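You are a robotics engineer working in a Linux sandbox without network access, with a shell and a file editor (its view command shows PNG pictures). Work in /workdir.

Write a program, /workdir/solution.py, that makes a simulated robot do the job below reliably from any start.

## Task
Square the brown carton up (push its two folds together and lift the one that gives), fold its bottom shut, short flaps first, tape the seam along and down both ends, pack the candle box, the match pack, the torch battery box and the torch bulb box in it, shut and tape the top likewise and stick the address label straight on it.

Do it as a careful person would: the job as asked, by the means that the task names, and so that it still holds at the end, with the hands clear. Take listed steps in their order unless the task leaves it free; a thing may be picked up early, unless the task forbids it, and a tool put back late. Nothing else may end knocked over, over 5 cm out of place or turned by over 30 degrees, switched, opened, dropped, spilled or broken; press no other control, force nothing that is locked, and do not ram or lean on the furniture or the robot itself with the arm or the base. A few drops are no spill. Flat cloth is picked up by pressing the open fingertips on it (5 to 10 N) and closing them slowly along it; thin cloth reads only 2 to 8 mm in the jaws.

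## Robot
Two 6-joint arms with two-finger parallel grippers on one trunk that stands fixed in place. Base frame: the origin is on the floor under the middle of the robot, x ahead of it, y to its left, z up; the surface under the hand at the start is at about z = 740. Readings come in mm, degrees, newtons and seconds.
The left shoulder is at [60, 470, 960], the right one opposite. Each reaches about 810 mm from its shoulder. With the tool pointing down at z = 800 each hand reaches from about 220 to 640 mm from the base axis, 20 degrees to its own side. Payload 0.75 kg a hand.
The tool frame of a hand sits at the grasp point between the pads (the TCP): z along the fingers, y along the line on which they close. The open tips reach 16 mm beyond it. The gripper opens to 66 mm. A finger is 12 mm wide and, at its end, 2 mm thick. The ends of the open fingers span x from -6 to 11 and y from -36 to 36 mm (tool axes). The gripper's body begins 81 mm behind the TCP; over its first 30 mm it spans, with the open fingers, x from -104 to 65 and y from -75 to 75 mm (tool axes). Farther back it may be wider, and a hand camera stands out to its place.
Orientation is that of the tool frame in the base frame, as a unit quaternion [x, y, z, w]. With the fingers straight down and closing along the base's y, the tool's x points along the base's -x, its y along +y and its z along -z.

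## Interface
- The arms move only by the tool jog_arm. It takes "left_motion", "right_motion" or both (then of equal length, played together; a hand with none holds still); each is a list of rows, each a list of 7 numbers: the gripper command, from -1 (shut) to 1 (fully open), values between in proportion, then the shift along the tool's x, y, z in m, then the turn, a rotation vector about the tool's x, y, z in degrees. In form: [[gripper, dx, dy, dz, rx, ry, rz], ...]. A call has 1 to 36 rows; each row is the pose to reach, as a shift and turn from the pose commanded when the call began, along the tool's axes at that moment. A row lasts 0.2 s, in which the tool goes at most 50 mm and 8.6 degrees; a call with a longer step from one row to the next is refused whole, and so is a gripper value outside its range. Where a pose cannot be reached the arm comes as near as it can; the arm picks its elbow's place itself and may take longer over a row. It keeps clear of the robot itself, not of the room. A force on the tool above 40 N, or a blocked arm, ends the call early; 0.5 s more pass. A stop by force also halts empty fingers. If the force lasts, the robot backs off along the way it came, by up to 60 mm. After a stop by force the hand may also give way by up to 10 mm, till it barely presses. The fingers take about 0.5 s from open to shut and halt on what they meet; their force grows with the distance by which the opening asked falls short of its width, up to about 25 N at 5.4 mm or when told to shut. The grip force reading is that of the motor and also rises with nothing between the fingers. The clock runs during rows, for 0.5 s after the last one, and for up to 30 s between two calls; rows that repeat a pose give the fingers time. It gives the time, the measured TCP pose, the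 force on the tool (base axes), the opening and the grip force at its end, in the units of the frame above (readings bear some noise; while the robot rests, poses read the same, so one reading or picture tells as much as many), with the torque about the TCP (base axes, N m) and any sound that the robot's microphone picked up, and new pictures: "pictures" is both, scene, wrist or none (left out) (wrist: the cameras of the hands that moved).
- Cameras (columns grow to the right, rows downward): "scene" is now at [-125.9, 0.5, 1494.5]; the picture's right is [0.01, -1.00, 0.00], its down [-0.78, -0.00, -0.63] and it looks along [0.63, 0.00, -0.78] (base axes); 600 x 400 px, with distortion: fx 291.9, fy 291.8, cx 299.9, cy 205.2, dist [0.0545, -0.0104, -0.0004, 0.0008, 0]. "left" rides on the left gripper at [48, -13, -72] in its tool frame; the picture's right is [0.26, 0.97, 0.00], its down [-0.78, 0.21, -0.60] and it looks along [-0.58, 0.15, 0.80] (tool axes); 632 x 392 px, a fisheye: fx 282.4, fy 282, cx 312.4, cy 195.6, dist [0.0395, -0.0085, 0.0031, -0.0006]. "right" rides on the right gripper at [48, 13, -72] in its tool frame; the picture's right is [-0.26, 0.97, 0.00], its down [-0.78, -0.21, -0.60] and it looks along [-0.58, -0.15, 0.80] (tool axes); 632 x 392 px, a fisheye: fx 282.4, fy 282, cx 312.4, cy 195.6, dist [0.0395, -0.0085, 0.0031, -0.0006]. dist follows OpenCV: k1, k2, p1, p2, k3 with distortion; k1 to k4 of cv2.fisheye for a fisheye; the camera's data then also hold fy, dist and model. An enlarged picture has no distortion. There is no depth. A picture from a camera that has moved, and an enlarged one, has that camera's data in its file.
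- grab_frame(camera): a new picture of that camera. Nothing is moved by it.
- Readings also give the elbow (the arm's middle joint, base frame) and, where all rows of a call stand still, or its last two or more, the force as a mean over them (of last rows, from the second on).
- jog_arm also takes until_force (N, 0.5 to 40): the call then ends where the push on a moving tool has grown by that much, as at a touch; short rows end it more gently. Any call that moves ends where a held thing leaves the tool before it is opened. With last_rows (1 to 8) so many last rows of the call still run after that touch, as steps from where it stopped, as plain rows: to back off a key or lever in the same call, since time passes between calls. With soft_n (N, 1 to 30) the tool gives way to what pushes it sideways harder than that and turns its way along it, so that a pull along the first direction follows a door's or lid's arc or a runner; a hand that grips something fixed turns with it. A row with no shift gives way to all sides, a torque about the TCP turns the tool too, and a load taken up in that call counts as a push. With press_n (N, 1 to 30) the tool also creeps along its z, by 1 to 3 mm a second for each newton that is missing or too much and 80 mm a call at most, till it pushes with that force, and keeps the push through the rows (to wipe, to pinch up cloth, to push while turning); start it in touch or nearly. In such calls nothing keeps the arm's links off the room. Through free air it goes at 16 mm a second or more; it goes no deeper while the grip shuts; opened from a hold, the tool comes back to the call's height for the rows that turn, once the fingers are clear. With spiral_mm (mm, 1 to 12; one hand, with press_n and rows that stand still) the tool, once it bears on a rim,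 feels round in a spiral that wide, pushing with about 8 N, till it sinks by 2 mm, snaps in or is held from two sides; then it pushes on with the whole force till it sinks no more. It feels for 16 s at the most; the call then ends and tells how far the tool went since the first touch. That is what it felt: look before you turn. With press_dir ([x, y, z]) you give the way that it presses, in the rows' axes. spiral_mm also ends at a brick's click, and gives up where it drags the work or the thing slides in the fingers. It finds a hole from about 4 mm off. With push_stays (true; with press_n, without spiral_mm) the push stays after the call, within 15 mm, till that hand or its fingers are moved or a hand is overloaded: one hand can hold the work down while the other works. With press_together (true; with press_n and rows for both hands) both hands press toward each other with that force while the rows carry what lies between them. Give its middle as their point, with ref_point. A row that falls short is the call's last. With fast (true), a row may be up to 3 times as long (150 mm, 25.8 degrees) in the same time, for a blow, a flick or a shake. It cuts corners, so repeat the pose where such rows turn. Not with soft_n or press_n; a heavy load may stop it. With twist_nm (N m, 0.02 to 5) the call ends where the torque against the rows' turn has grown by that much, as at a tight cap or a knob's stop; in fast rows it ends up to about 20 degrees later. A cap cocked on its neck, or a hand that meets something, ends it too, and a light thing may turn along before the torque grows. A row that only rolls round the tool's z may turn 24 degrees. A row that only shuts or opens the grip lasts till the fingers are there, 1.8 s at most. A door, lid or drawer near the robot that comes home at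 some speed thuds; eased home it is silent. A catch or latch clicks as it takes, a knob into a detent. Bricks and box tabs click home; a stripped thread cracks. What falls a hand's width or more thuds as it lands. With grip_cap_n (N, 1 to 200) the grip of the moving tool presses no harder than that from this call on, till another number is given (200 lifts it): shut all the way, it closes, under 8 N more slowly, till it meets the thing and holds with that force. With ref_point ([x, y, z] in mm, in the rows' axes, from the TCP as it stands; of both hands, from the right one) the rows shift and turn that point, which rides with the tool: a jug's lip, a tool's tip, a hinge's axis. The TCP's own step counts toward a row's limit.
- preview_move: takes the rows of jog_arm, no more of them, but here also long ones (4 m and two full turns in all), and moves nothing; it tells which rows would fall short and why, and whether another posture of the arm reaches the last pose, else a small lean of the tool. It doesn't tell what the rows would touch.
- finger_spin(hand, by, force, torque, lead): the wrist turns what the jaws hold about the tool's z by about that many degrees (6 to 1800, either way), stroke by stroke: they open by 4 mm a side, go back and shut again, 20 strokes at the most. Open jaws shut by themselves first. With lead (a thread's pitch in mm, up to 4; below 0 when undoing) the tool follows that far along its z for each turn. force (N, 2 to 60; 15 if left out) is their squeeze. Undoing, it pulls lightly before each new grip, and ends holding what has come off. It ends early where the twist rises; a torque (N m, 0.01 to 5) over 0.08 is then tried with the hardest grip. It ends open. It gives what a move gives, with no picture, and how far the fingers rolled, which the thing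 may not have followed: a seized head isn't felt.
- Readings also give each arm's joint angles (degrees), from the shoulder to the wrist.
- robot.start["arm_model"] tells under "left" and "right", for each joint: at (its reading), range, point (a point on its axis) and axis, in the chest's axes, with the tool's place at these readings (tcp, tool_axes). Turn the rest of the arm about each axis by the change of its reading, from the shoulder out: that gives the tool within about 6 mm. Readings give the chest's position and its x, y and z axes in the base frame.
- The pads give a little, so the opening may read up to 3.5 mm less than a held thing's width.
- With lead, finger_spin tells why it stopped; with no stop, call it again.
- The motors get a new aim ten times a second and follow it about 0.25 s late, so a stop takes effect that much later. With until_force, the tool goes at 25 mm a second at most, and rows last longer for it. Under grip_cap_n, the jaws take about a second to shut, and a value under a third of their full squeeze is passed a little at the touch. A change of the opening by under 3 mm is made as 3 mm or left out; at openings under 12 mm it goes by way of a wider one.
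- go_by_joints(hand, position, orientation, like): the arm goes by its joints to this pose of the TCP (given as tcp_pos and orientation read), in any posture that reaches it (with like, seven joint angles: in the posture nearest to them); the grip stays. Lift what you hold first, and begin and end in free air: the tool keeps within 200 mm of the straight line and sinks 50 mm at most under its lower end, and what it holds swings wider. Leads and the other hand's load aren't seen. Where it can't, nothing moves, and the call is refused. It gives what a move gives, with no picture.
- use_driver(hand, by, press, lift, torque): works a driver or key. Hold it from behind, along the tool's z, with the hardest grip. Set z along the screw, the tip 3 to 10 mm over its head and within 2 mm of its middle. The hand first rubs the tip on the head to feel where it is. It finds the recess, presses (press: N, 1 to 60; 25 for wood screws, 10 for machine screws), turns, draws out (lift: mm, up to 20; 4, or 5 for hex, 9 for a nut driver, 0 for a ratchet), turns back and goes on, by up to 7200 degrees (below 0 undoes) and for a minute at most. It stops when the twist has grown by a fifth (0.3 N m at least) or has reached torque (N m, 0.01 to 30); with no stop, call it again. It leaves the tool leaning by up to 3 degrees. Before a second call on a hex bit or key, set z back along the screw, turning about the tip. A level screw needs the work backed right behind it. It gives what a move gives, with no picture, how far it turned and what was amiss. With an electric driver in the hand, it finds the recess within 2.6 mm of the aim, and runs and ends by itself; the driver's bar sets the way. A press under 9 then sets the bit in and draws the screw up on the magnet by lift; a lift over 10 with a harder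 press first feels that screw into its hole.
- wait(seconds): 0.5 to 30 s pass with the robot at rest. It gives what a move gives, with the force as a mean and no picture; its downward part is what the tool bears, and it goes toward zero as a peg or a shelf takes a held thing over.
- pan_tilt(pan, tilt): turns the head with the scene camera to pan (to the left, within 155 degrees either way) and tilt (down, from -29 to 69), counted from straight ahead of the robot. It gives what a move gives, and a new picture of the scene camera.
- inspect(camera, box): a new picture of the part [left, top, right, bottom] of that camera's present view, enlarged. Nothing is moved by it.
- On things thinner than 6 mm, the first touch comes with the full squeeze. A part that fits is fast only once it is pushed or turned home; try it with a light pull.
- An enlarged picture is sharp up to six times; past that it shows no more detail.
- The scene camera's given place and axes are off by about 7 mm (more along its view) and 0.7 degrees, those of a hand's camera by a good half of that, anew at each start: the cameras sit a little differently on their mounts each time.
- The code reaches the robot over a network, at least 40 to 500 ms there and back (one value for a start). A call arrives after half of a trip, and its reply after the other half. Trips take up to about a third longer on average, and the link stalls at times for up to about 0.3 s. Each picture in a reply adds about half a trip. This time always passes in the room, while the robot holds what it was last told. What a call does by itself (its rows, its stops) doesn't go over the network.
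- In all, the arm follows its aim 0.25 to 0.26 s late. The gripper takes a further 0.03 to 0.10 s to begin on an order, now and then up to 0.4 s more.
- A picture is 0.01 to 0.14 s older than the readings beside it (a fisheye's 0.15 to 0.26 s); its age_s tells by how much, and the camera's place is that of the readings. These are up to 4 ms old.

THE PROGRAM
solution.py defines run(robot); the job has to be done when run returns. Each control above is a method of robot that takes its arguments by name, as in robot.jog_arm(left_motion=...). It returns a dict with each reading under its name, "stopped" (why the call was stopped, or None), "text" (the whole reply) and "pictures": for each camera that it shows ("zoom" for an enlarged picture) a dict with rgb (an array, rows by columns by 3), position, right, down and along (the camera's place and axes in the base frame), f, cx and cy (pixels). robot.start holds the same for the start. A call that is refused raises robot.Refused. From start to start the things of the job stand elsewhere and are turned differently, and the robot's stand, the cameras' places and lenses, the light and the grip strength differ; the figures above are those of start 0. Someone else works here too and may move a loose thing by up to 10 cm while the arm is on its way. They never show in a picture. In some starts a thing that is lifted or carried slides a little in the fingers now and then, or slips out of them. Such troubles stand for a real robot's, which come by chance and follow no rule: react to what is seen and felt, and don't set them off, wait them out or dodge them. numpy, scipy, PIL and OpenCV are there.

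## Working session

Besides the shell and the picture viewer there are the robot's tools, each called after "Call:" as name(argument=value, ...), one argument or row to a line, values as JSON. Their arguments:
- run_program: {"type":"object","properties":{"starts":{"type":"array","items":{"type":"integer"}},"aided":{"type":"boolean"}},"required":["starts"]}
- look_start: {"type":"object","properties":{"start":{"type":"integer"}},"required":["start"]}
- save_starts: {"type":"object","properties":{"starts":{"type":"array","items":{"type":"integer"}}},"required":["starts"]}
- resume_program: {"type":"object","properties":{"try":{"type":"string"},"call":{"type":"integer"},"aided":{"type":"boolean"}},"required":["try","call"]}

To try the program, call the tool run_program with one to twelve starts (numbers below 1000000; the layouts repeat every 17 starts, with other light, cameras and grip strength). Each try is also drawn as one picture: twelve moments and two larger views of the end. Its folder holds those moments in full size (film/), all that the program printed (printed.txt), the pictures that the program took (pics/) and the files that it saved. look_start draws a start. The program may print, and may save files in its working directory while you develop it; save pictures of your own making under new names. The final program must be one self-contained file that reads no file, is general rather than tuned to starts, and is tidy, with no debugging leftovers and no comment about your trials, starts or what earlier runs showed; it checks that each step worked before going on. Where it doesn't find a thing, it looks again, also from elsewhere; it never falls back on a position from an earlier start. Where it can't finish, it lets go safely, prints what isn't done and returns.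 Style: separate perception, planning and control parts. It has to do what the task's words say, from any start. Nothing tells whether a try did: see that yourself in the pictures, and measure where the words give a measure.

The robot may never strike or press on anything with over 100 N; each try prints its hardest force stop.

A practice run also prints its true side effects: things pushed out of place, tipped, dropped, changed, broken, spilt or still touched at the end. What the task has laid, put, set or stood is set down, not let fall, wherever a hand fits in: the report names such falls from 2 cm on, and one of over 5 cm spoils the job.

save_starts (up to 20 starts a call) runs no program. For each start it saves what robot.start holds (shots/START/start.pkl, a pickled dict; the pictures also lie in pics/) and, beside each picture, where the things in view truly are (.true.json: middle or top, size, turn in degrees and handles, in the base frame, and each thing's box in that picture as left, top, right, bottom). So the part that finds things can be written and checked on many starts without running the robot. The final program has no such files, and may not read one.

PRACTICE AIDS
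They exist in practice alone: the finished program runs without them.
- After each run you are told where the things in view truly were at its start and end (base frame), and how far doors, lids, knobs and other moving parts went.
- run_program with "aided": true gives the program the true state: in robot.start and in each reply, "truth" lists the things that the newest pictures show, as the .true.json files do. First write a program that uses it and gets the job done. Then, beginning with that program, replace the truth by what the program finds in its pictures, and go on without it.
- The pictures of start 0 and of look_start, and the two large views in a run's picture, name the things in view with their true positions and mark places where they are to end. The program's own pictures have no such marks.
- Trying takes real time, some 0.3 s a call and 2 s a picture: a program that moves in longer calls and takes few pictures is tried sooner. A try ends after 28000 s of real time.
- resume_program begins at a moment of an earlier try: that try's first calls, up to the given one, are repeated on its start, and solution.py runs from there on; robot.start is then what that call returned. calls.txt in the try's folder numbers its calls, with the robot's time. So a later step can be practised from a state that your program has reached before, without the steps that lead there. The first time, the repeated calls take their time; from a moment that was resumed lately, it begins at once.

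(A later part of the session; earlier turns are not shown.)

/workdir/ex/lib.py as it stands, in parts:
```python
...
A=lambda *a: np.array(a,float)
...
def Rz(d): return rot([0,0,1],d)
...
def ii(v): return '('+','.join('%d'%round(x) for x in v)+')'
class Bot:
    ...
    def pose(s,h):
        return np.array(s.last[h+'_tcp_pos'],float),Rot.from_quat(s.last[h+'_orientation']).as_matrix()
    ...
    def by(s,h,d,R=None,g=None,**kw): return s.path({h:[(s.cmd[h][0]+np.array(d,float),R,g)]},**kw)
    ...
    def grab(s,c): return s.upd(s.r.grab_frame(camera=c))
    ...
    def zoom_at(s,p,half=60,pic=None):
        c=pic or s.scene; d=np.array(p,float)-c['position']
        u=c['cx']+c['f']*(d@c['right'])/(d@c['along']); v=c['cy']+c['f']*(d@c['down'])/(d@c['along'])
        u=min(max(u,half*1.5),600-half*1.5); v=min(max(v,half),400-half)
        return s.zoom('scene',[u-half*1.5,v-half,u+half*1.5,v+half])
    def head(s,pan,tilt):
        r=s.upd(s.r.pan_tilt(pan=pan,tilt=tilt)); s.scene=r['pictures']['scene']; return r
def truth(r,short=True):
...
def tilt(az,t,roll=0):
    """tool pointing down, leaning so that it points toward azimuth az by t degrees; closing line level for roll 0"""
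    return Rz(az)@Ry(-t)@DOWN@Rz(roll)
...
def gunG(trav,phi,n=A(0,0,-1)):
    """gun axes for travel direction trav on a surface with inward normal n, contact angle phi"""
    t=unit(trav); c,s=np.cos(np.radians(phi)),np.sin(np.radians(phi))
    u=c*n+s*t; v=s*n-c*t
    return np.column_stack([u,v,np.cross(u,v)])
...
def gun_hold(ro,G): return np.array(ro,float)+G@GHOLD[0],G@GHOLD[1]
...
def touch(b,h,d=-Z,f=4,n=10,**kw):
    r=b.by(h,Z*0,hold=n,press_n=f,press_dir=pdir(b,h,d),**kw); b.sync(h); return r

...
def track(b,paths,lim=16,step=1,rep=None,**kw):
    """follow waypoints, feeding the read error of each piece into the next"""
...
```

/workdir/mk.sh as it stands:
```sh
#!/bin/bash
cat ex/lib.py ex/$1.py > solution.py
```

```bash
cd /workdir; ls; ls runs | tail -5; cat ex/lib.py
```

```text
ex
kin.py
lay.py
m.png
m0.png
m1.png
mk.sh
mont.py
pics
runs
shots
solution.py
start0
t1.py
t2.py
039_start7
040_start7
041_start7
042_start7
043_start7
import numpy as np, pickle, json
from scipy.spatial.transform import Rotation as Rot, Slerp
np.set_printoptions(precision=1,suppress=True,linewidth=200)
A=lambda *a: np.array(a,float)
def unit(v):
    v=np.array(v,float); return v/np.linalg.norm(v)
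def rot(ax,deg): return Rot.from_rotvec(unit(ax)*np.radians(deg)).as_matrix()
def Rz(d): return rot([0,0,1],d)
def Ry(d): return rot([0,1,0],d)
def Rx(d): return rot([1,0,0],d)
DOWN=np.diag([-1.,1,-1])
def frame(z,y):
    z=unit(z); y=np.array(y,float); y=unit(y-z*(y@z)); return np.column_stack([np.cross(y,z),y,z])
def ang(R): return np.degrees(np.linalg.norm(Rot.from_matrix(R).as_rotvec()))
def rv(R): return Rot.from_matrix(R).as_rotvec(degrees=True)
def ii(v): return '('+','.join('%d'%round(x) for x in v)+')'
class Bot:
    def __init__(s,robot):
        s.r=robot; s.last=robot.start; s.cmd={}; s.g={}; s.n=0
        for h in ('left','right'):
            s.cmd[h]=s.pose(h); w=s.last[h+'_width']; s.g[h]=1. if w>63 else -1.
    def pose(s,h):
        return np.array(s.last[h+'_tcp_pos'],float),Rot.from_quat(s.last[h+'_orientation']).as_matrix()
    def upd(s,r):
        s.n+=1
        if 'left_tcp_pos' in r or 'right_tcp_pos' in r: s.last={**s.last,**r}
        return r
    def rep(s,tag,hs=('left','right')):
        r=s.last; o='#%d %s t=%.1f'%(s.n,tag,r['time'])
        for h in hs:
            p,R=s.pose(h); c,C=s.cmd[h]
            o+=' | %s p%s dp%s dR%s F%s w%.1f'%(h[0].upper(),ii(p),ii(p-c),ii(rv(R@C.T)),ii(r[h+'_force']),r[h+'_width'])
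        if r.get('stopped'): o+=' STOP '+str(r['stopped'])[:130]
        if r.get('sound'): o+='\n   SOUND '+str(r['sound'])
        print(o)
    def q(s,h): return np.array(s.last[h+'_joint angles'],float)[[0,1,3,4,5,6]]
    def gof(s,h,p,R,flip=False):
        q=ik(h,p,R,flip); return s.goj(h,p,R,[float(x) for x in np.insert(q,2,0)])
    def sync(s,h): s.cmd[h]=s.pose(h)
    def goj(s,h,p,R,like=None):
        kw={'like':like} if like is not None else {}
        r=s.upd(s.r.go_by_joints(hand=h,position=[float(x) for x in p],orientation=[float(x) for x in Rot.from_matrix(R).as_quat()],**kw))
        s.cmd[h]=(np.array(p,float),R); return r
    def path(s,paths,v=30,w=7,hold=0,**kw):
        """paths: hand -> list of (p,R,g) (None keeps); all hands the same count"""
        hs=list(paths); rows={h:[] for h in hs}; cur={h:(*s.cmd[h],s.g[h]) for h in hs}
        for k in range(len(paths[hs[0]])):
            nx={}; n=1
            for h in hs:
                wp=tuple(paths[h][k])+(None,)*3
                nx[h]=tuple(c if x is None else x for c,x in zip(cur[h],wp))
                n=max(n,int(np.ceil(np.linalg.norm(nx[h][0]-cur[h][0])/v-1e-6)),int(np.ceil(ang(cur[h][1].T@nx[h][1])/w-1e-6)))
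            for h in hs:
                d=rv(cur[h][1].T@nx[h][1])
                for i in range(1,n+1):
                    rows[h].append((cur[h][0]+(np.array(nx[h][0])-cur[h][0])*i/n,cur[h][1]@Rot.from_rotvec(d*i/n,degrees=True).as_matrix(),nx[h][2]))
                cur[h]=(np.array(nx[h][0],float),nx[h][1],nx[h][2])
        for h in hs: rows[h]+=[rows[h][-1]]*hold
        for h in hs:
            m,k,q=follow(h,s.q(h),rows[h])
            if m<0: print('WARN margin',h,round(m),k,len(rows[h]),q)
        N=len(rows[hs[0]]); pics=kw.pop('pictures','none')
        for a in range(0,N,36):
            arg={}; start=dict(s.cmd)
            for h in hs:
                p0,R0=s.cmd[h]
                arg[h+'_motion']=[[float(g)]+[float(x) for x in R0.T@(p-p0)/1000]+[float(x) for x in rv(R0.T@R)] for p,R,g in rows[h][a:a+36]]
            r=s.upd(s.r.jog_arm(**arg,pictures=pics if a+36>=N else 'none',**kw))
            for h in hs:
                p,R,g=rows[h][a:a+36][-1]; s.cmd[h]=(p,R); s.g[h]=g
            if 'short' in r['text']: print('SHORT',[l for l in r['text'].split('\n') if 'short' in l])
            if r['stopped'] or 'short' in r['text']:
                for h in hs:
                    if 'on the row' in str(r['stopped']):
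                        P=np.array([start[h][0]]+[x[0] for x in rows[h][a:a+36]]); k=min(int(r['stopped'].split('row ')[1].split()[0].strip(':')),len(P)-1)
                        m=s.pose(h)[0]; d=P[k]-P[k-1]; t=(m-P[k-1])@d/max(d@d,1e-9)
                        s.cmd[h]=(P[k-1]+d*t,rows[h][a+k-1][1])
                    else: s.sync(h)
                break
        return r
    def go(s,h,p=None,R=None,g=None,**kw): return s.path({h:[(p,R,g)]},**kw)
    def by(s,h,d,R=None,g=None,**kw): return s.path({h:[(s.cmd[h][0]+np.array(d,float),R,g)]},**kw)
    def grip(s,h,g,**kw): return s.path({h:[(None,None,g)]},**kw)
    def grab(s,c): return s.upd(s.r.grab_frame(camera=c))
    def zoom(s,c,box): return s.upd(s.r.inspect(camera=c,box=[int(x) for x in box]))
    def zoom_at(s,p,half=60,pic=None):
        c=pic or s.scene; d=np.array(p,float)-c['position']
        u=c['cx']+c['f']*(d@c['right'])/(d@c['along']); v=c['cy']+c['f']*(d@c['down'])/(d@c['along'])
        u=min(max(u,half*1.5),600-half*1.5); v=min(max(v,half),400-half)
        return s.zoom('scene',[u-half*1.5,v-half,u+half*1.5,v+half])
    def head(s,pan,tilt):
        r=s.upd(s.r.pan_tilt(pan=pan,tilt=tilt)); s.scene=r['pictures']['scene']; return r
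def truth(r,short=True):
    T={t['name']:t for t in (r.get('truth') or [])}
    o=[]
    for n in sorted(T):
        t=T[n]
        if 'moves' in t:
            w=n.replace('brown carton ','').split()
            if t['now']!=0: o.append('%s=%d'%(''.join(x[0] for x in w),t['now']))
        elif not short or n=='brown carton' or 'gun' in n: o.append('%s %s y%d t%s'%(n.split()[-1],[int(x) for x in t.get('centre',t.get('top'))],t.get('yaw'),t.get('tilt')))
    print('   TRUTH','; '.join(o)); return T
CAM={'left':(A(48,-13,-72),A(.26,.97,0),A(-.58,.15,.8)),'right':(A(48,13,-72),A(-.26,.97,0),A(-.58,-.15,.8))}
def cam_pose(h,at,look,right):
    """tool pose that puts the hand camera at `at` looking along `look`"""
    o,r,a=CAM[h]; a=unit(a); r=unit(r-a*(r@a)); M=np.column_stack([r,np.cross(a,r),a])
    a2=unit(look); r2=np.array(right,float); r2=unit(r2-a2*(r2@a2)); R=np.column_stack([r2,np.cross(a2,r2),a2])@M.T
    return np.array(at,float)-R@o,R
SH={'left':A(60,470,960),'right':A(60,-470,960)}
LO=A(-175,-104,2,-175,-105,-175); HI=A(175,70,178,175,126,175)
def ik(h,p,R,flip=False):
    U=np.hypot(59.5,300); F=300.; a0=np.arctan2(59.5,300)
    d=np.array(p)-199.7*R[:,2]-SH[h]; q1=np.arctan2(d[1],d[0]); r=np.hypot(d[0],d[1])
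    c=(r*r+d[2]**2-U*U-F*F)/(2*U*F)
    if abs(c)>1: return None
    de=np.arccos(c); q2=np.arctan2(r,d[2])-np.arctan2(F*np.sin(de),U+F*np.cos(de))-a0; q4=de+a0
    W=(Rz(np.degrees(q1))@Ry(np.degrees(q2+q4))).T@R
    q6=np.arccos(np.clip(W[2,2],-1,1)); q5=np.arctan2(W[1,2],W[0,2]); q7=np.arctan2(W[2,1],-W[2,0])
    q=np.degrees([q1,q2,q4,q5,q6,q7])
    if flip: q[3]+=180; q[4]*=-1; q[5]+=180
    q=(q+180)%360-180
    if h=='left': q[[0,3,5]]*=-1
    return q
def margin(h,p,R):
    q=ik(h,p,R)
    return -99 if q is None else min((q-LO).min(),(HI-q).min(),q[2]-22)
def tilt(az,t,roll=0):
    """tool pointing down, leaning so that it points toward azimuth az by t degrees; closing line level for roll 0"""
    return Rz(az)@Ry(-t)@DOWN@Rz(roll)
def tip(p,R,o=(2.5,0,16)): return np.array(p,float)-R@np.array(o,float)
Z=A(0,0,1)
def gunG(trav,phi,n=A(0,0,-1)):
    """gun axes for travel direction trav on a surface with inward normal n, contact angle phi"""
    t=unit(trav); c,s=np.cos(np.radians(phi)),np.sin(np.radians(phi))
    u=c*n+s*t; v=s*n-c*t
    return np.column_stack([u,v,np.cross(u,v)])
GT=36.; GREL=(A(-179,32,-3),tilt(0,GT))
def gun2tool(ro,G): return np.array(ro,float)+G@GREL[0],G@GREL[1]
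def pick_gun(b,c,yaw):
    G=Rz(yaw); ro=np.array(c,float)+G@A(141.5,-50.5,0); p,R=gun2tool(ro,G)
    b.path({'right':[(p+Z*150,R,0.5),(p+Z*40,R,0.5)]},hold=2)
    e=b.pose('right')[0]-b.cmd['right'][0]
    b.go('right',p-e,R,v=10,hold=2); b.rep('at',['right'])
    b.grip('right',-1); b.rep('grip',['right'])
    b.by('right',Z*120,v=10,hold=3); b.rep('lift',['right'])
GREL=(A(-180,32,-3),tilt(0,28,180))
GHOLD=(A(-180,32,-3),tilt(0,53,180))
def gun_hold(ro,G): return np.array(ro,float)+G@GHOLD[0],G@GHOLD[1]
def pdir(b,h,d): return [float(x) for x in b.cmd[h][1].T@unit(d)]
def touch(b,h,d=-Z,f=4,n=10,**kw):
    r=b.by(h,Z*0,hold=n,press_n=f,press_dir=pdir(b,h,d),**kw); b.sync(h); return r

def follow(h,q,rows):
    worst=(999,0,q)
    for k,r in enumerate(rows):
        c=[ik(h,r[0],r[1],f) for f in (False,True)]
        if c[0] is None: return -99,k,None
        c=[q+(x-q+180)%360-180 for x in c]; q=min(c,key=lambda x:abs(x-q).sum())
        m=min((q-LO).min(),(HI-q).min(),q[2]-22)
        if m<worst[0]: worst=(m,k,q)
    return worst
def carton(T):
    """frame of the tube from the true flap pivots: centre, long axis, bottom direction"""
    return {n.replace('brown carton ',''):t for n,t in T.items() if n.startswith('brown carton ')}
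def tube(T):
    """middle of the walls, long axis e1, axis toward the bottom flaps, from the true flap pivots"""
    C=carton(T); P=lambda n:A(*C[n]['pivot'])
    for n,t in C.items():
        if 'pivot' in t and 'flap' in n: print('    ',''.join(w[0] for w in n.split()),ii(t['pivot']),t['axis'],t['now'])
def best(b,h,opts):
    """opts: list of waypoint lists; goes by joints to the start of the one with most margin"""
    sc=[]
    for i,w in enumerate(opts):
        for f in (False,True):
            q=ik(h,*w[0][:2],f)
            if q is not None: sc.append((min(follow(h,q,w)[0],15)-abs(q-b.q(h))[3:].max()/100,i,f))
    m,i,f=max(sc); print('best',h,round(m),i,f); b.gof(h,*opts[i][0][:2],f); return opts[i]
def track(b,paths,lim=16,step=1,rep=None,**kw):
    """follow waypoints, feeding the read error of each piece into the next"""
    hs=list(paths); n=len(paths[hs[0]])
    for a in range(0,n,step):
        off={h:np.clip(b.cmd[h][0]-b.pose(h)[0],-lim,lim) for h in hs}
        r=b.path({h:[(w[0]+off[h],)+tuple(w[1:]) for w in paths[h][a:a+step]] for h in hs},**kw)
        if rep is not None:
            print('   err',[ii(b.pose(h)[0]-paths[h][min(a+step,n)-1][0]) for h in hs],[ii(b.last[h+'_force']) for h in hs],r['stopped'] or '',end=''); rep()
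        if r['stopped']: return r
    return r
def arc(hinge,out,th,r,off):
    t=np.radians(th); return hinge+r*(Z*np.cos(t)-out*np.sin(t))+off*(out*np.cos(t)+Z*np.sin(t))
def box(T):
    """middle of the hinge plane of the standing tube and its axes"""
    t=T['brown carton']; e1=Rz(t['yaw'])[:,0]; e2=Rz(t['yaw'])[:,1]
    return A(*t['centre'][:2],t['centre'][2]+47)+e2*80,t['yaw'],e1,e2
def fk(h,q):
    q=np.array(q,float)
    if h=='left': q[[0,3,5]]*=-1
    U=np.hypot(59.5,300); a0=np.degrees(np.arctan2(59.5,300))
    W=Rz(q[0]); F=W@Ry(q[1]+q[2]); R=F@Rz(q[3])@Ry(q[4])@Rz(q[5])
    return SH[h]+W@Ry(q[1]+a0)@A(0,0,U)+F[:,2]*300+R[:,2]*199.7,R
def jway(b,h,p,R,g=None,flip=False,q0=None,n=12):
    """waypoints along a straight line of the TCP with the wrist joints interpolated"""
    q0=b.q(h) if q0 is None else q0; q1=ik(h,p,R,flip); p0=fk(h,q0)[0]
    return [(p0+(np.array(p)-p0)*k,fk(h,q0+(q1-q0)*k)[1],g) for k in np.linspace(0,1,n+1)[1:]]
```

```bash
cd /workdir; cat ex/e17.py; cat runs/043*/printed.txt | head -80; ls runs/043*/pics | tail -30
```

```text
def run(robot):
    global GHOLD
    GHOLD=(A(-180,32,-3),tilt(0,48,180))
    b=Bot(robot); m=A(357,-247,924); h='right'; t=Rz(141)[:,0]; e2=Rz(51)[:,0]; b.g[h]=-1; b.g['left']=0.5
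    b.head(-27,45); look=lambda p=m,k=62: truth(b.zoom_at(p,k))
    def roller():
        p,R=b.pose(h); return p-R@GHOLD[1].T@GHOLD[0]
    def rep(tag):
        d=roller()-m; print(tag,'s=%.0f z=%.0f y=%.0f'%(d@t,d[2],d@e2),ii(b.last[h+'_force']),'w',b.last[h+'_width'],b.last['stopped'] or '',b.last.get('sound') or '',end='')
    P=lambda s,z,al: gun_hold(m+t*s+Z*z,gunG(t,al))
    def slide(W,d,f,v=3):
        d=unit(d); off=d*((roller()-(m+t*W[0][0]+Z*W[0][1]))@d)
        b.cmd[h]=(b.pose(h)[0],b.pose(h)[1])
        r=b.path({h:[(P(*w)[0]+off,P(*w)[1]) for w in W[1:]]},v=v,w=2,hold=2,press_n=f,press_dir=pdir(b,h,d)); return r
    b.cmd[h]=P(-190,38,0)
    track(b,{h:[P(-165,-20,30),P(-155,-55,30),P(-145,-55,30)]},v=15,w=4); rep('near'); look(m-t*100)
    touch(b,h,t,f=3,n=10); rep('wall'); look(m-t*100)
    slide([(-131,-55,30),(-131,-20,30)],t,3); rep('up'); look(m-t*100)
    slide([(-131,-20,30),(-131,0,30),(-127.5,8.5,28),(-119,12,25),(-95,12,20)],t-Z,3,v=2); rep('corner'); look(m-t*100)
    slide([(-95,12,20),(-35,12,0)],-Z,4,v=4); rep('top'); look()
    RL=tilt(-85,70,0); pl=tip(m+e2*62+t*20+Z*8,RL); b.sync('left')
    b.by('left',Z*35+t*10); b.path({'left':jway(b,'left',pl+Z*35,RL,-1)},w=6); track(b,{'left':[(pl+Z*10,RL,-1)]}); touch(b,'left',f=10,n=10,push_stays=True); b.rep('hold',['left']); look()
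    slide([(-35,12,0),(30,12,-25)],-Z,4,v=4); rep('top'); look()
    slide([(30,12,-25),(95,12,-52)],-Z,4,v=4); rep('top'); look(m+t*80)
    slide([(95,12,-52),(119,12,-52),(127.5,8.5,-52),(131,0,-52),(131,-25,-52)],-t-Z,3,v=2); rep('corner'); look(m+t*80)
    slide([(131,-25,-52),(131,-62,-52)],-t,3); rep('down'); look(m+t*80)
    slide([(131,-62,-52),(132,-64,-38)],-t,3); rep('tilt'); look(m+t*80)
    slide([(132,-64,-38),(137,-68,-22)],-t,3); rep('tilt'); look(m+t*80)
    b.sync(h); b.by(h,t*25-Z*15,v=5); rep('away'); look(m+t*80)
    b.by(h,t*20+Z*120,v=10); rep('away'); look(m+t*80)
near s=-145 z=-56 y=-3 (17,-3,-4) w 21.8     TRUTH carton [305, -312, 871] y-39 t90; bbf=90; bw=87; fbf=90; ftf=1; lbf=90; ltf=0; lw=92; rbf=90; rw=92; gun [555, -413, 961] y139 t91
wall s=-130 z=-58 y=-5 (18,-4,-4) w 21.8     TRUTH carton [305, -312, 871] y-39 t90; bbf=90; bw=87; fbf=90; ftf=1; lbf=90; ltf=0; lw=92; rbf=90; rw=92; gun [540, -404, 963] y138 t92
up s=-111 z=-20 y=-2 (19,-6,-3) w 22.5     TRUTH carton [298, -307, 877] y-40 t90; bbf=90; bw=87; fbf=90; ftf=1; lbf=90; ltf=0; lw=92; rbf=90; rw=92; gun [528, -391, 1002] y136 t93
corner s=-65 z=-15 y=0 (16,-4,-3) w 23.0     TRUTH carton [266, -282, 871] y-40 t90; bbf=90; bw=88; fbf=90; ftf=1; lbf=90; ltf=0; lw=92; rbf=90; rw=92; gun [483, -349, 1024] y134 t92
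top s=-56 z=-83 y=1 (12,-2,-1) w 23.1     TRUTH carton [265, -277, 871] y-38 t90; bbf=90; bw=87; fbf=90; ftf=0; lbf=90; ltf=0; lw=92; rbf=90; rw=92; gun [437, -309, 986] y-24 t92
#18 hold t=524.2 | L p(373,-176,958) dp(0,0,0) dR(0,0,0) F(-4,0,12) w0.0
   TRUTH carton [274, -186, 871] y-51 t90; bbf=90; bw=92; fbf=80; ftf=0; lbf=89; lw=87; rbf=89; rw=87; gun [426, -296, 982] y12 t92
top s=-8 z=-148 y=-5 (2,-13,6) w 22.0     TRUTH carton [253, -101, 871] y-75 t90; bbf=90; bw=92; fbf=64; ftf=0; lbf=89; lw=87; rbf=89; rw=87; gun [351, -246, 930] y-35 t94
top s=96 z=-183 y=-3 (1,-12,7) w 22.1     TRUTH carton [265, 3, 871] y-111 t90; bbf=90; bw=92; fbf=53; ftf=0; lbf=90; lw=87; rbf=90; rtf=1; rw=87; gun [211, -134, 872] y-33 t90
corner s=-30 z=-194 y=2 (0,-5,4) w 23.0     TRUTH carton [264, 3, 871] y-111 t90; bbf=90; bw=92; fbf=53; ftf=0; lbf=90; lw=87; rbf=90; rtf=1; rw=87; gun [316, -207, 866] y-38 t90
down s=-136 z=-92 y=-16 (0,4,-10) w 21.8     TRUTH carton [264, 3, 871] y-111 t90; bbf=90; bw=92; fbf=53; ftf=0; lbf=90; lw=87; rbf=90; rtf=1; rw=87; gun [400, -298, 970] y-42 t90
tilt s=-192 z=-65 y=1 (-8,-3,-4) w 21.8     TRUTH carton [264, 3, 871] y-111 t90; bbf=90; bw=92; fbf=53; ftf=0; lbf=90; lw=87; rbf=90; rtf=1; rw=87; gun [470, -341, 1002] y-42 t88
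tilt s=-238 z=-74 y=5 (-10,0,-6) w 21.8     TRUTH carton [264, 3, 871] y-111 t90; bbf=90; bw=92; fbf=53; ftf=0; lbf=90; lw=87; rbf=90; rtf=1; rw=87; gun [537, -388, 998] y-43 t88
away s=-218 z=-94 y=6 (13,1,-4) w 21.8     TRUTH carton [264, 3, 871] y-111 t90; bbf=90; bw=92; fbf=53; ftf=0; lbf=90; lw=87; rbf=90; rtf=1; rw=87; gun [522, -374, 978] y-45 t87
away s=-195 z=17 y=2 (3,0,-10) w 21.8     TRUTH carton [264, 3, 871] y-111 t90; bbf=90; bw=92; fbf=53; ftf=0; lbf=90; lw=87; rbf=90; rtf=1; rw=87; gun [505, -365, 1090] y-48 t86
301_scene.json
301_scene.png
305_zoom.json
305_zoom.png
307_zoom.json
307_zoom.png
309_zoom.json
309_zoom.png
313_zoom.json
313_zoom.png
315_zoom.json
315_zoom.png
320_zoom.json
320_zoom.png
323_zoom.json
323_zoom.png
327_zoom.json
327_zoom.png
332_zoom.json
332_zoom.png
335_zoom.json
335_zoom.png
337_zoom.json
337_zoom.png
339_zoom.json
339_zoom.png
341_zoom.json
341_zoom.png
344_zoom.json
344_zoom.png
```

```bash
cd /workdir
python3 mont.py last 3 0.8 305 307 309 313 315 320
```

```text
runs/043_start7 (1440, 632) 6
```

View /workdir/m.png

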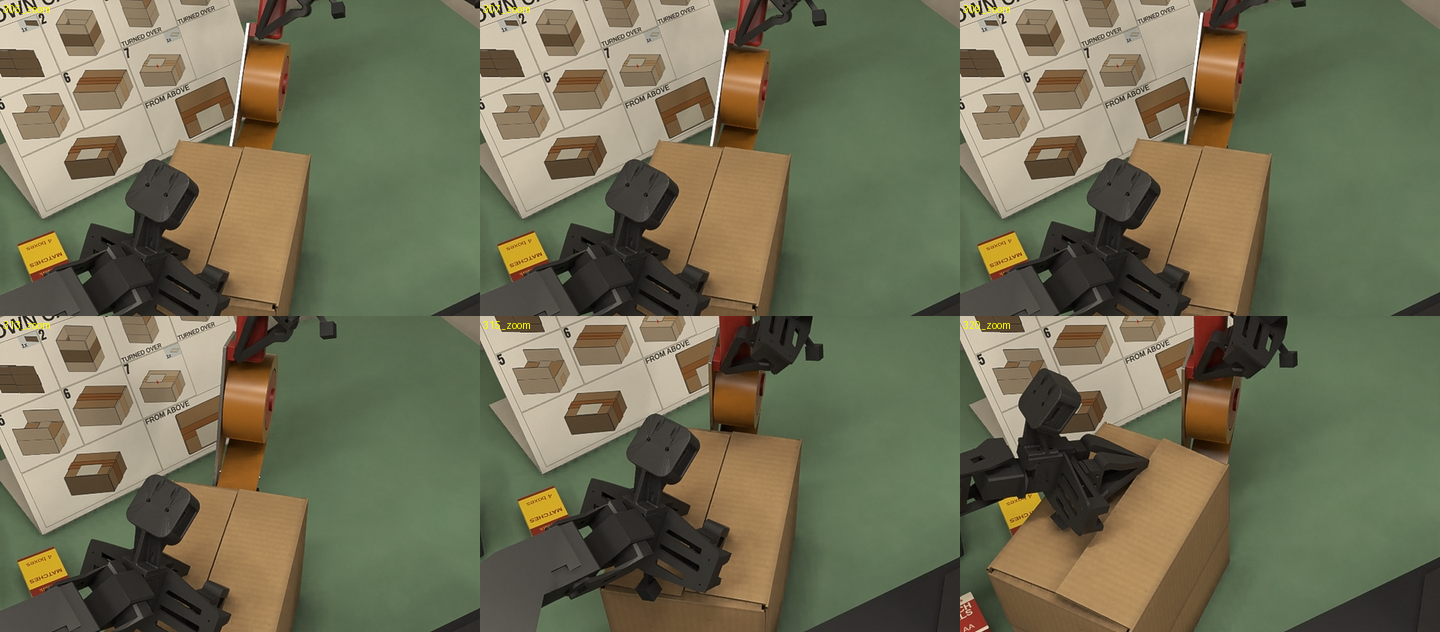

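```bash
cd /workdir; cat > ex/e18.py <<'E'
def run(robot):
    global GHOLD
    GHOLD=(A(-180,32,-3),tilt(0,48,180))
    b=Bot(robot); m=A(357,-247,924); h='right'; t=Rz(141)[:,0]; e2=Rz(51)[:,0]; b.g[h]=-1; b.g['left']=0.5
    b.head(-27,45); look=lambda p=m,k=62: truth(b.zoom_at(p,k))
    def roller():
        p,R=b.pose(h); return p-R@GHOLD[1].T@GHOLD[0]
    def rep(tag,end=''):
        d=roller()-m; print(tag,'s=%.1f z=%.1f y=%.1f'%(d@t,d[2],d@e2),ii(b.last[h+'_force']),'w',b.last[h+'_width'],b.last['stopped'] or '',b.last.get('sound') or '',end=end)
    P=lambda s,z,al: gun_hold(m+t*s+Z*z,gunG(t,al))
    b.cmd[h]=P(-190,38,0)
    track(b,{h:[P(-175,-20,30),P(-165,-55,30),P(-155,-55,30)]},v=15,w=4); rep('near'); look(m-t*100); b.grab('right')
    s0=roller()@t; lag=0
    for i in range(16):
        b.by(h,t*3); s=roller()@t; lag=max(0,lag+2.5-(s-s0)); s0=s; rep('c%d lag %.1f'%(i,lag),'\n')
        if lag>4 and i>2: break
    look(m-t*100); b.grab('right')
    for i in range(5):
        b.by(h,Z*15,v=5); rep('up'); look(m-t*100)
    b.grab('right')
    track(b,{h:[P(-125,25,28),P(-100,25,20)]},v=8,w=4); rep('over'); look(m-t*100); b.grab('right')
    touch(b,h,-Z,f=3,n=6); rep('top'); look(m-t*100); b.grab('right')
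E
./mk.sh e18
```

```text
(no output)
```

Call:
resume_program(
  try="041_start7",
  call=250,
  aided=true,
)

```text
start 7: the program ran to its end; ended at 521 s after 35 calls; force stops 0; side effects: gp carton back bottom is still touched; gp carton front bottom is still touched; gp gun is still touched; picture: runs/044_start7/film.png
truly, at the start (base frame, mm): brown carton middle [330.0, -265.0, 742.0], turned -90.0 degrees; candle box middle [289.0, 45.0, 758.0], turned -2.0 degrees; brown carton inside top [285.0, -265.0, 823.0], turned -90.0 degrees; match pack middle [525.0, -58.0, 755.0], turned 92.0 degrees; torch battery box middle [397.0, 58.0, 755.0], turned -83.0 degrees; torch bulb box middle [463.0, 220.0, 757.0], turned -5.0 degrees; address label middle [541.0, 89.0, 815.0], turned -95.0 degrees; brown carton left wall middle [330.0, -230.0, 748.0], turned to 2.0 degrees (shut 90.0, open 0.0); brown carton left top flap middle [417.0, -231.0, 748.0], turned to 0.0 degrees (shut 90.0, open 0.0); brown carton left bottom flap middle [243.0, -230.0, 748.0], turned to 0.0 degrees (shut 90.0, open 0.0); brown carton front top flap middle [421.0, -266.0, 742.0], turned to 0.0 degrees (shut 90.0, open 0.0); brown carton front bottom flap middle [238.0, -265.0, 742.0], turned to 0.0 degrees (shut 90.0, open 0.0); label feeder middle [566.0, 87.0, 777.0], turned -95.0 degrees; brown carton back wall middle [328.0, -425.0, 751.0], turned to 178.0 degrees (shut 90.0, open 0.0); brown carton back top flap middle [420.0, -426.0, 751.0], turned to 0.0 degrees (shut 90.0, open 0.0); brown carton back bottom flap middle [237.0, -425.0, 751.0], turned to 0.0 degrees (shut 90.0, open 0.0)
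truly, at the end (base frame, mm): brown carton middle [305.0, -312.0, 871.0], turned -39.0 degrees; candle box middle [287.0, 50.0, 758.0], turned -1.0 degrees; brown carton inside top [356.0, -248.0, 916.0], turned -39.0 degrees; match pack middle [525.0, -58.0, 755.0], turned 92.0 degrees; torch battery box middle [397.0, 58.0, 755.0], turned -83.0 degrees; torch bulb box middle [463.0, 220.0, 757.0], turned -5.0 degrees; address label middle [541.0, 89.0, 815.0], turned -95.0 degrees; brown carton left bottom flap middle [296.0, -197.0, 918.0], turned to 90.0 degrees (shut 90.0, open 0.0); red tape gun middle [504.0, -370.0, 1052.0], turned 138.0 degrees; brown carton left wall middle [263.0, -173.0, 871.0], turned to 92.2 degrees (shut 90.0, open 0.0); brown carton back bottom flap middle [377.0, -212.0, 922.0], turned to 90.1 degrees (shut 90.0, open 0.0); brown carton front bottom flap middle [330.0, -280.0, 922.0], turned to 90.3 degrees (shut 90.0, open 0.0); brown carton back wall middle [403.0, -181.0, 871.0], turned to 87.8 degrees (shut 90.0, open 0.0); brown carton left top flap middle [264.0, -173.0, 784.0], turned to 0.7 degrees (shut 90.0, open 0.0); brown carton right bottom flap middle [412.0, -296.0, 918.0], turned to 90.0 degrees (shut 90.0, open 0.0); brown carton front top flap middle [306.0, -311.0, 780.0], turned to 1.9 degrees (shut 90.0, open 0.0)
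truly, parts that move: brown carton left wall turns from 90 (shut) to 0 (open) degrees: 2 at the start, 2 to 92.3 on the way, 92.2 at the end; brown carton left top flap turns from 90 (shut) to 0 (open) degrees: 0 at the start, 0 to 0.7 on the way, 0.7 at the end; brown carton left bottom flap turns from 90 (shut) to 0 (open) degrees: 0 at the start, 0 to 90 on the way, 90 at the end; brown carton front top flap turns from 90 (shut) to 0 (open) degrees: 0 at the start, 0 to 1.9 on the way, 1.9 at the end; brown carton front bottom flap turns from 90 (shut) to 0 (open) degrees: 0 at the start, 0 to 90.3 on the way, 90.3 at the end; brown carton back wall turns from 90 (shut) to 0 (open) degrees: 178 at the start, 87.7 to 178 on the way, 87.8 at the end; brown carton back top flap turns from 90 (shut) to 0 (open) degrees: 0 at the start, -1.4 to 0 on the way, -1.4 at the end; brown carton back bottom flap turns from 90 (shut) to 0 (open) degrees: 0 at the start, 0 to 90.2 on the way, 90.1 at the end
near s=-153.4 z=-51.0 y=-3.2 (18,-4,-4) w 21.8     TRUTH carton [305, -312, 871] y-39 t90; bbf=90; bw=87; fbf=90; ftf=1; lbf=90; ltf=0; lw=92; rbf=90; gun [562, -418, 966] y139 t91
c0 lag 0.0 s=-148.9 z=-50.8 y=-4.4 (18,-4,-3) w 21.8  
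c1 lag 0.1 s=-146.5 z=-49.8 y=-3.9 (17,-4,-4) w 21.8  
c2 lag 0.0 s=-143.5 z=-51.2 y=-2.9 (18,-5,-4) w 21.8  
c3 lag 0.0 s=-140.7 z=-50.1 y=-3.4 (18,-5,-4) w 21.8  
c4 lag 0.0 s=-137.5 z=-50.3 y=-3.7 (18,-4,-5) w 21.8  
c5 lag 0.7 s=-135.7 z=-50.0 y=-3.8 (17,-4,-4) w 21.8  
c6 lag 0.0 s=-132.0 z=-50.0 y=-4.3 (17,-4,-4) w 21.8  
c7 lag 1.6 s=-131.1 z=-50.1 y=-4.4 (18,-4,-4) w 21.8  
c8 lag 4.1 s=-131.1 z=-51.4 y=-5.1 (18,-3,-4) w 21.8  
   TRUTH carton [305, -312, 871] y-39 t90; bbf=90; bw=87; fbf=90; ftf=1; lbf=90; ltf=0; lw=92; rbf=90; rw=92; gun [543, -405, 968] y138 t91
up s=-130.2 z=-39.8 y=-4.4 (4,-2,-11) w 21.8     TRUTH carton [305, -312, 871] y-39 t90; bbf=90; bw=87; fbf=90; ftf=1; lbf=90; ltf=0; lw=92; rbf=90; rw=92; gun [543, -404, 979] y138 t92
up s=-130.0 z=-24.0 y=-4.2 (4,-1,-10) w 21.8     TRUTH carton [305, -312, 871] y-39 t90; bbf=90; bw=87; fbf=90; ftf=1; lbf=90; ltf=0; lw=92; rbf=90; rw=92; gun [543, -404, 994] y138 t91
up s=-129.7 z=-9.2 y=-4.3 (4,0,-10) w 21.8     TRUTH carton [305, -312, 871] y-39 t90; bbf=90; bw=87; fbf=90; ftf=1; lbf=90; ltf=0; lw=92; rbf=90; rw=92; gun [543, -404, 1009] y138 t91
up s=-125.3 z=6.9 y=-4.0 (3,0,-9) w 21.8     TRUTH carton [305, -312, 871] y-39 t90; bbf=90; bw=87; fbf=90; ftf=1; lbf=90; ltf=0; lw=92; rbf=90; rw=92; gun [542, -402, 1023] y139 t91
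up s=-125.3 z=22.0 y=-3.9 (4,0,-9) w 21.8     TRUTH carton [305, -312, 871] y-39 t90; bbf=90; bw=87; fbf=90; ftf=1; lbf=90; ltf=0; lw=92; rbf=90; rw=92; gun [542, -402, 1038] y139 t91
over s=-93.7 z=32.6 y=-0.6 (15,-2,0) w 21.8     TRUTH carton [305, -312, 871] y-39 t90; bbf=90; bw=87; fbf=90; ftf=1; lbf=90; ltf=0; lw=92; rbf=90; gun [504, -369, 1068] y137 t91
top s=-94.7 z=16.0 y=-2.2 (13,-2,-1) w 21.8     TRUTH carton [305, -312, 871] y-39 t90; bbf=90; bw=87; fbf=90; ftf=1; lbf=90; ltf=0; lw=92; rbf=90; gun [504, -370, 1052] y138 t91
```

```bash
cd /workdir; ls runs/044*/pics | grep png | tail -14; python3 mont.py last 3 0.8 $(ls runs/044*/pics | grep png | tail -9 | cut -c1-3 | sed 's/^0*//')
```

```text
306_zoom.png
307_right.png
317_zoom.png
318_right.png
320_zoom.png
322_zoom.png
324_zoom.png
327_zoom.png
329_zoom.png
330_right.png
333_zoom.png
334_right.png
336_zoom.png
337_right.png
runs/044_start7 (1515, 948) 9
```

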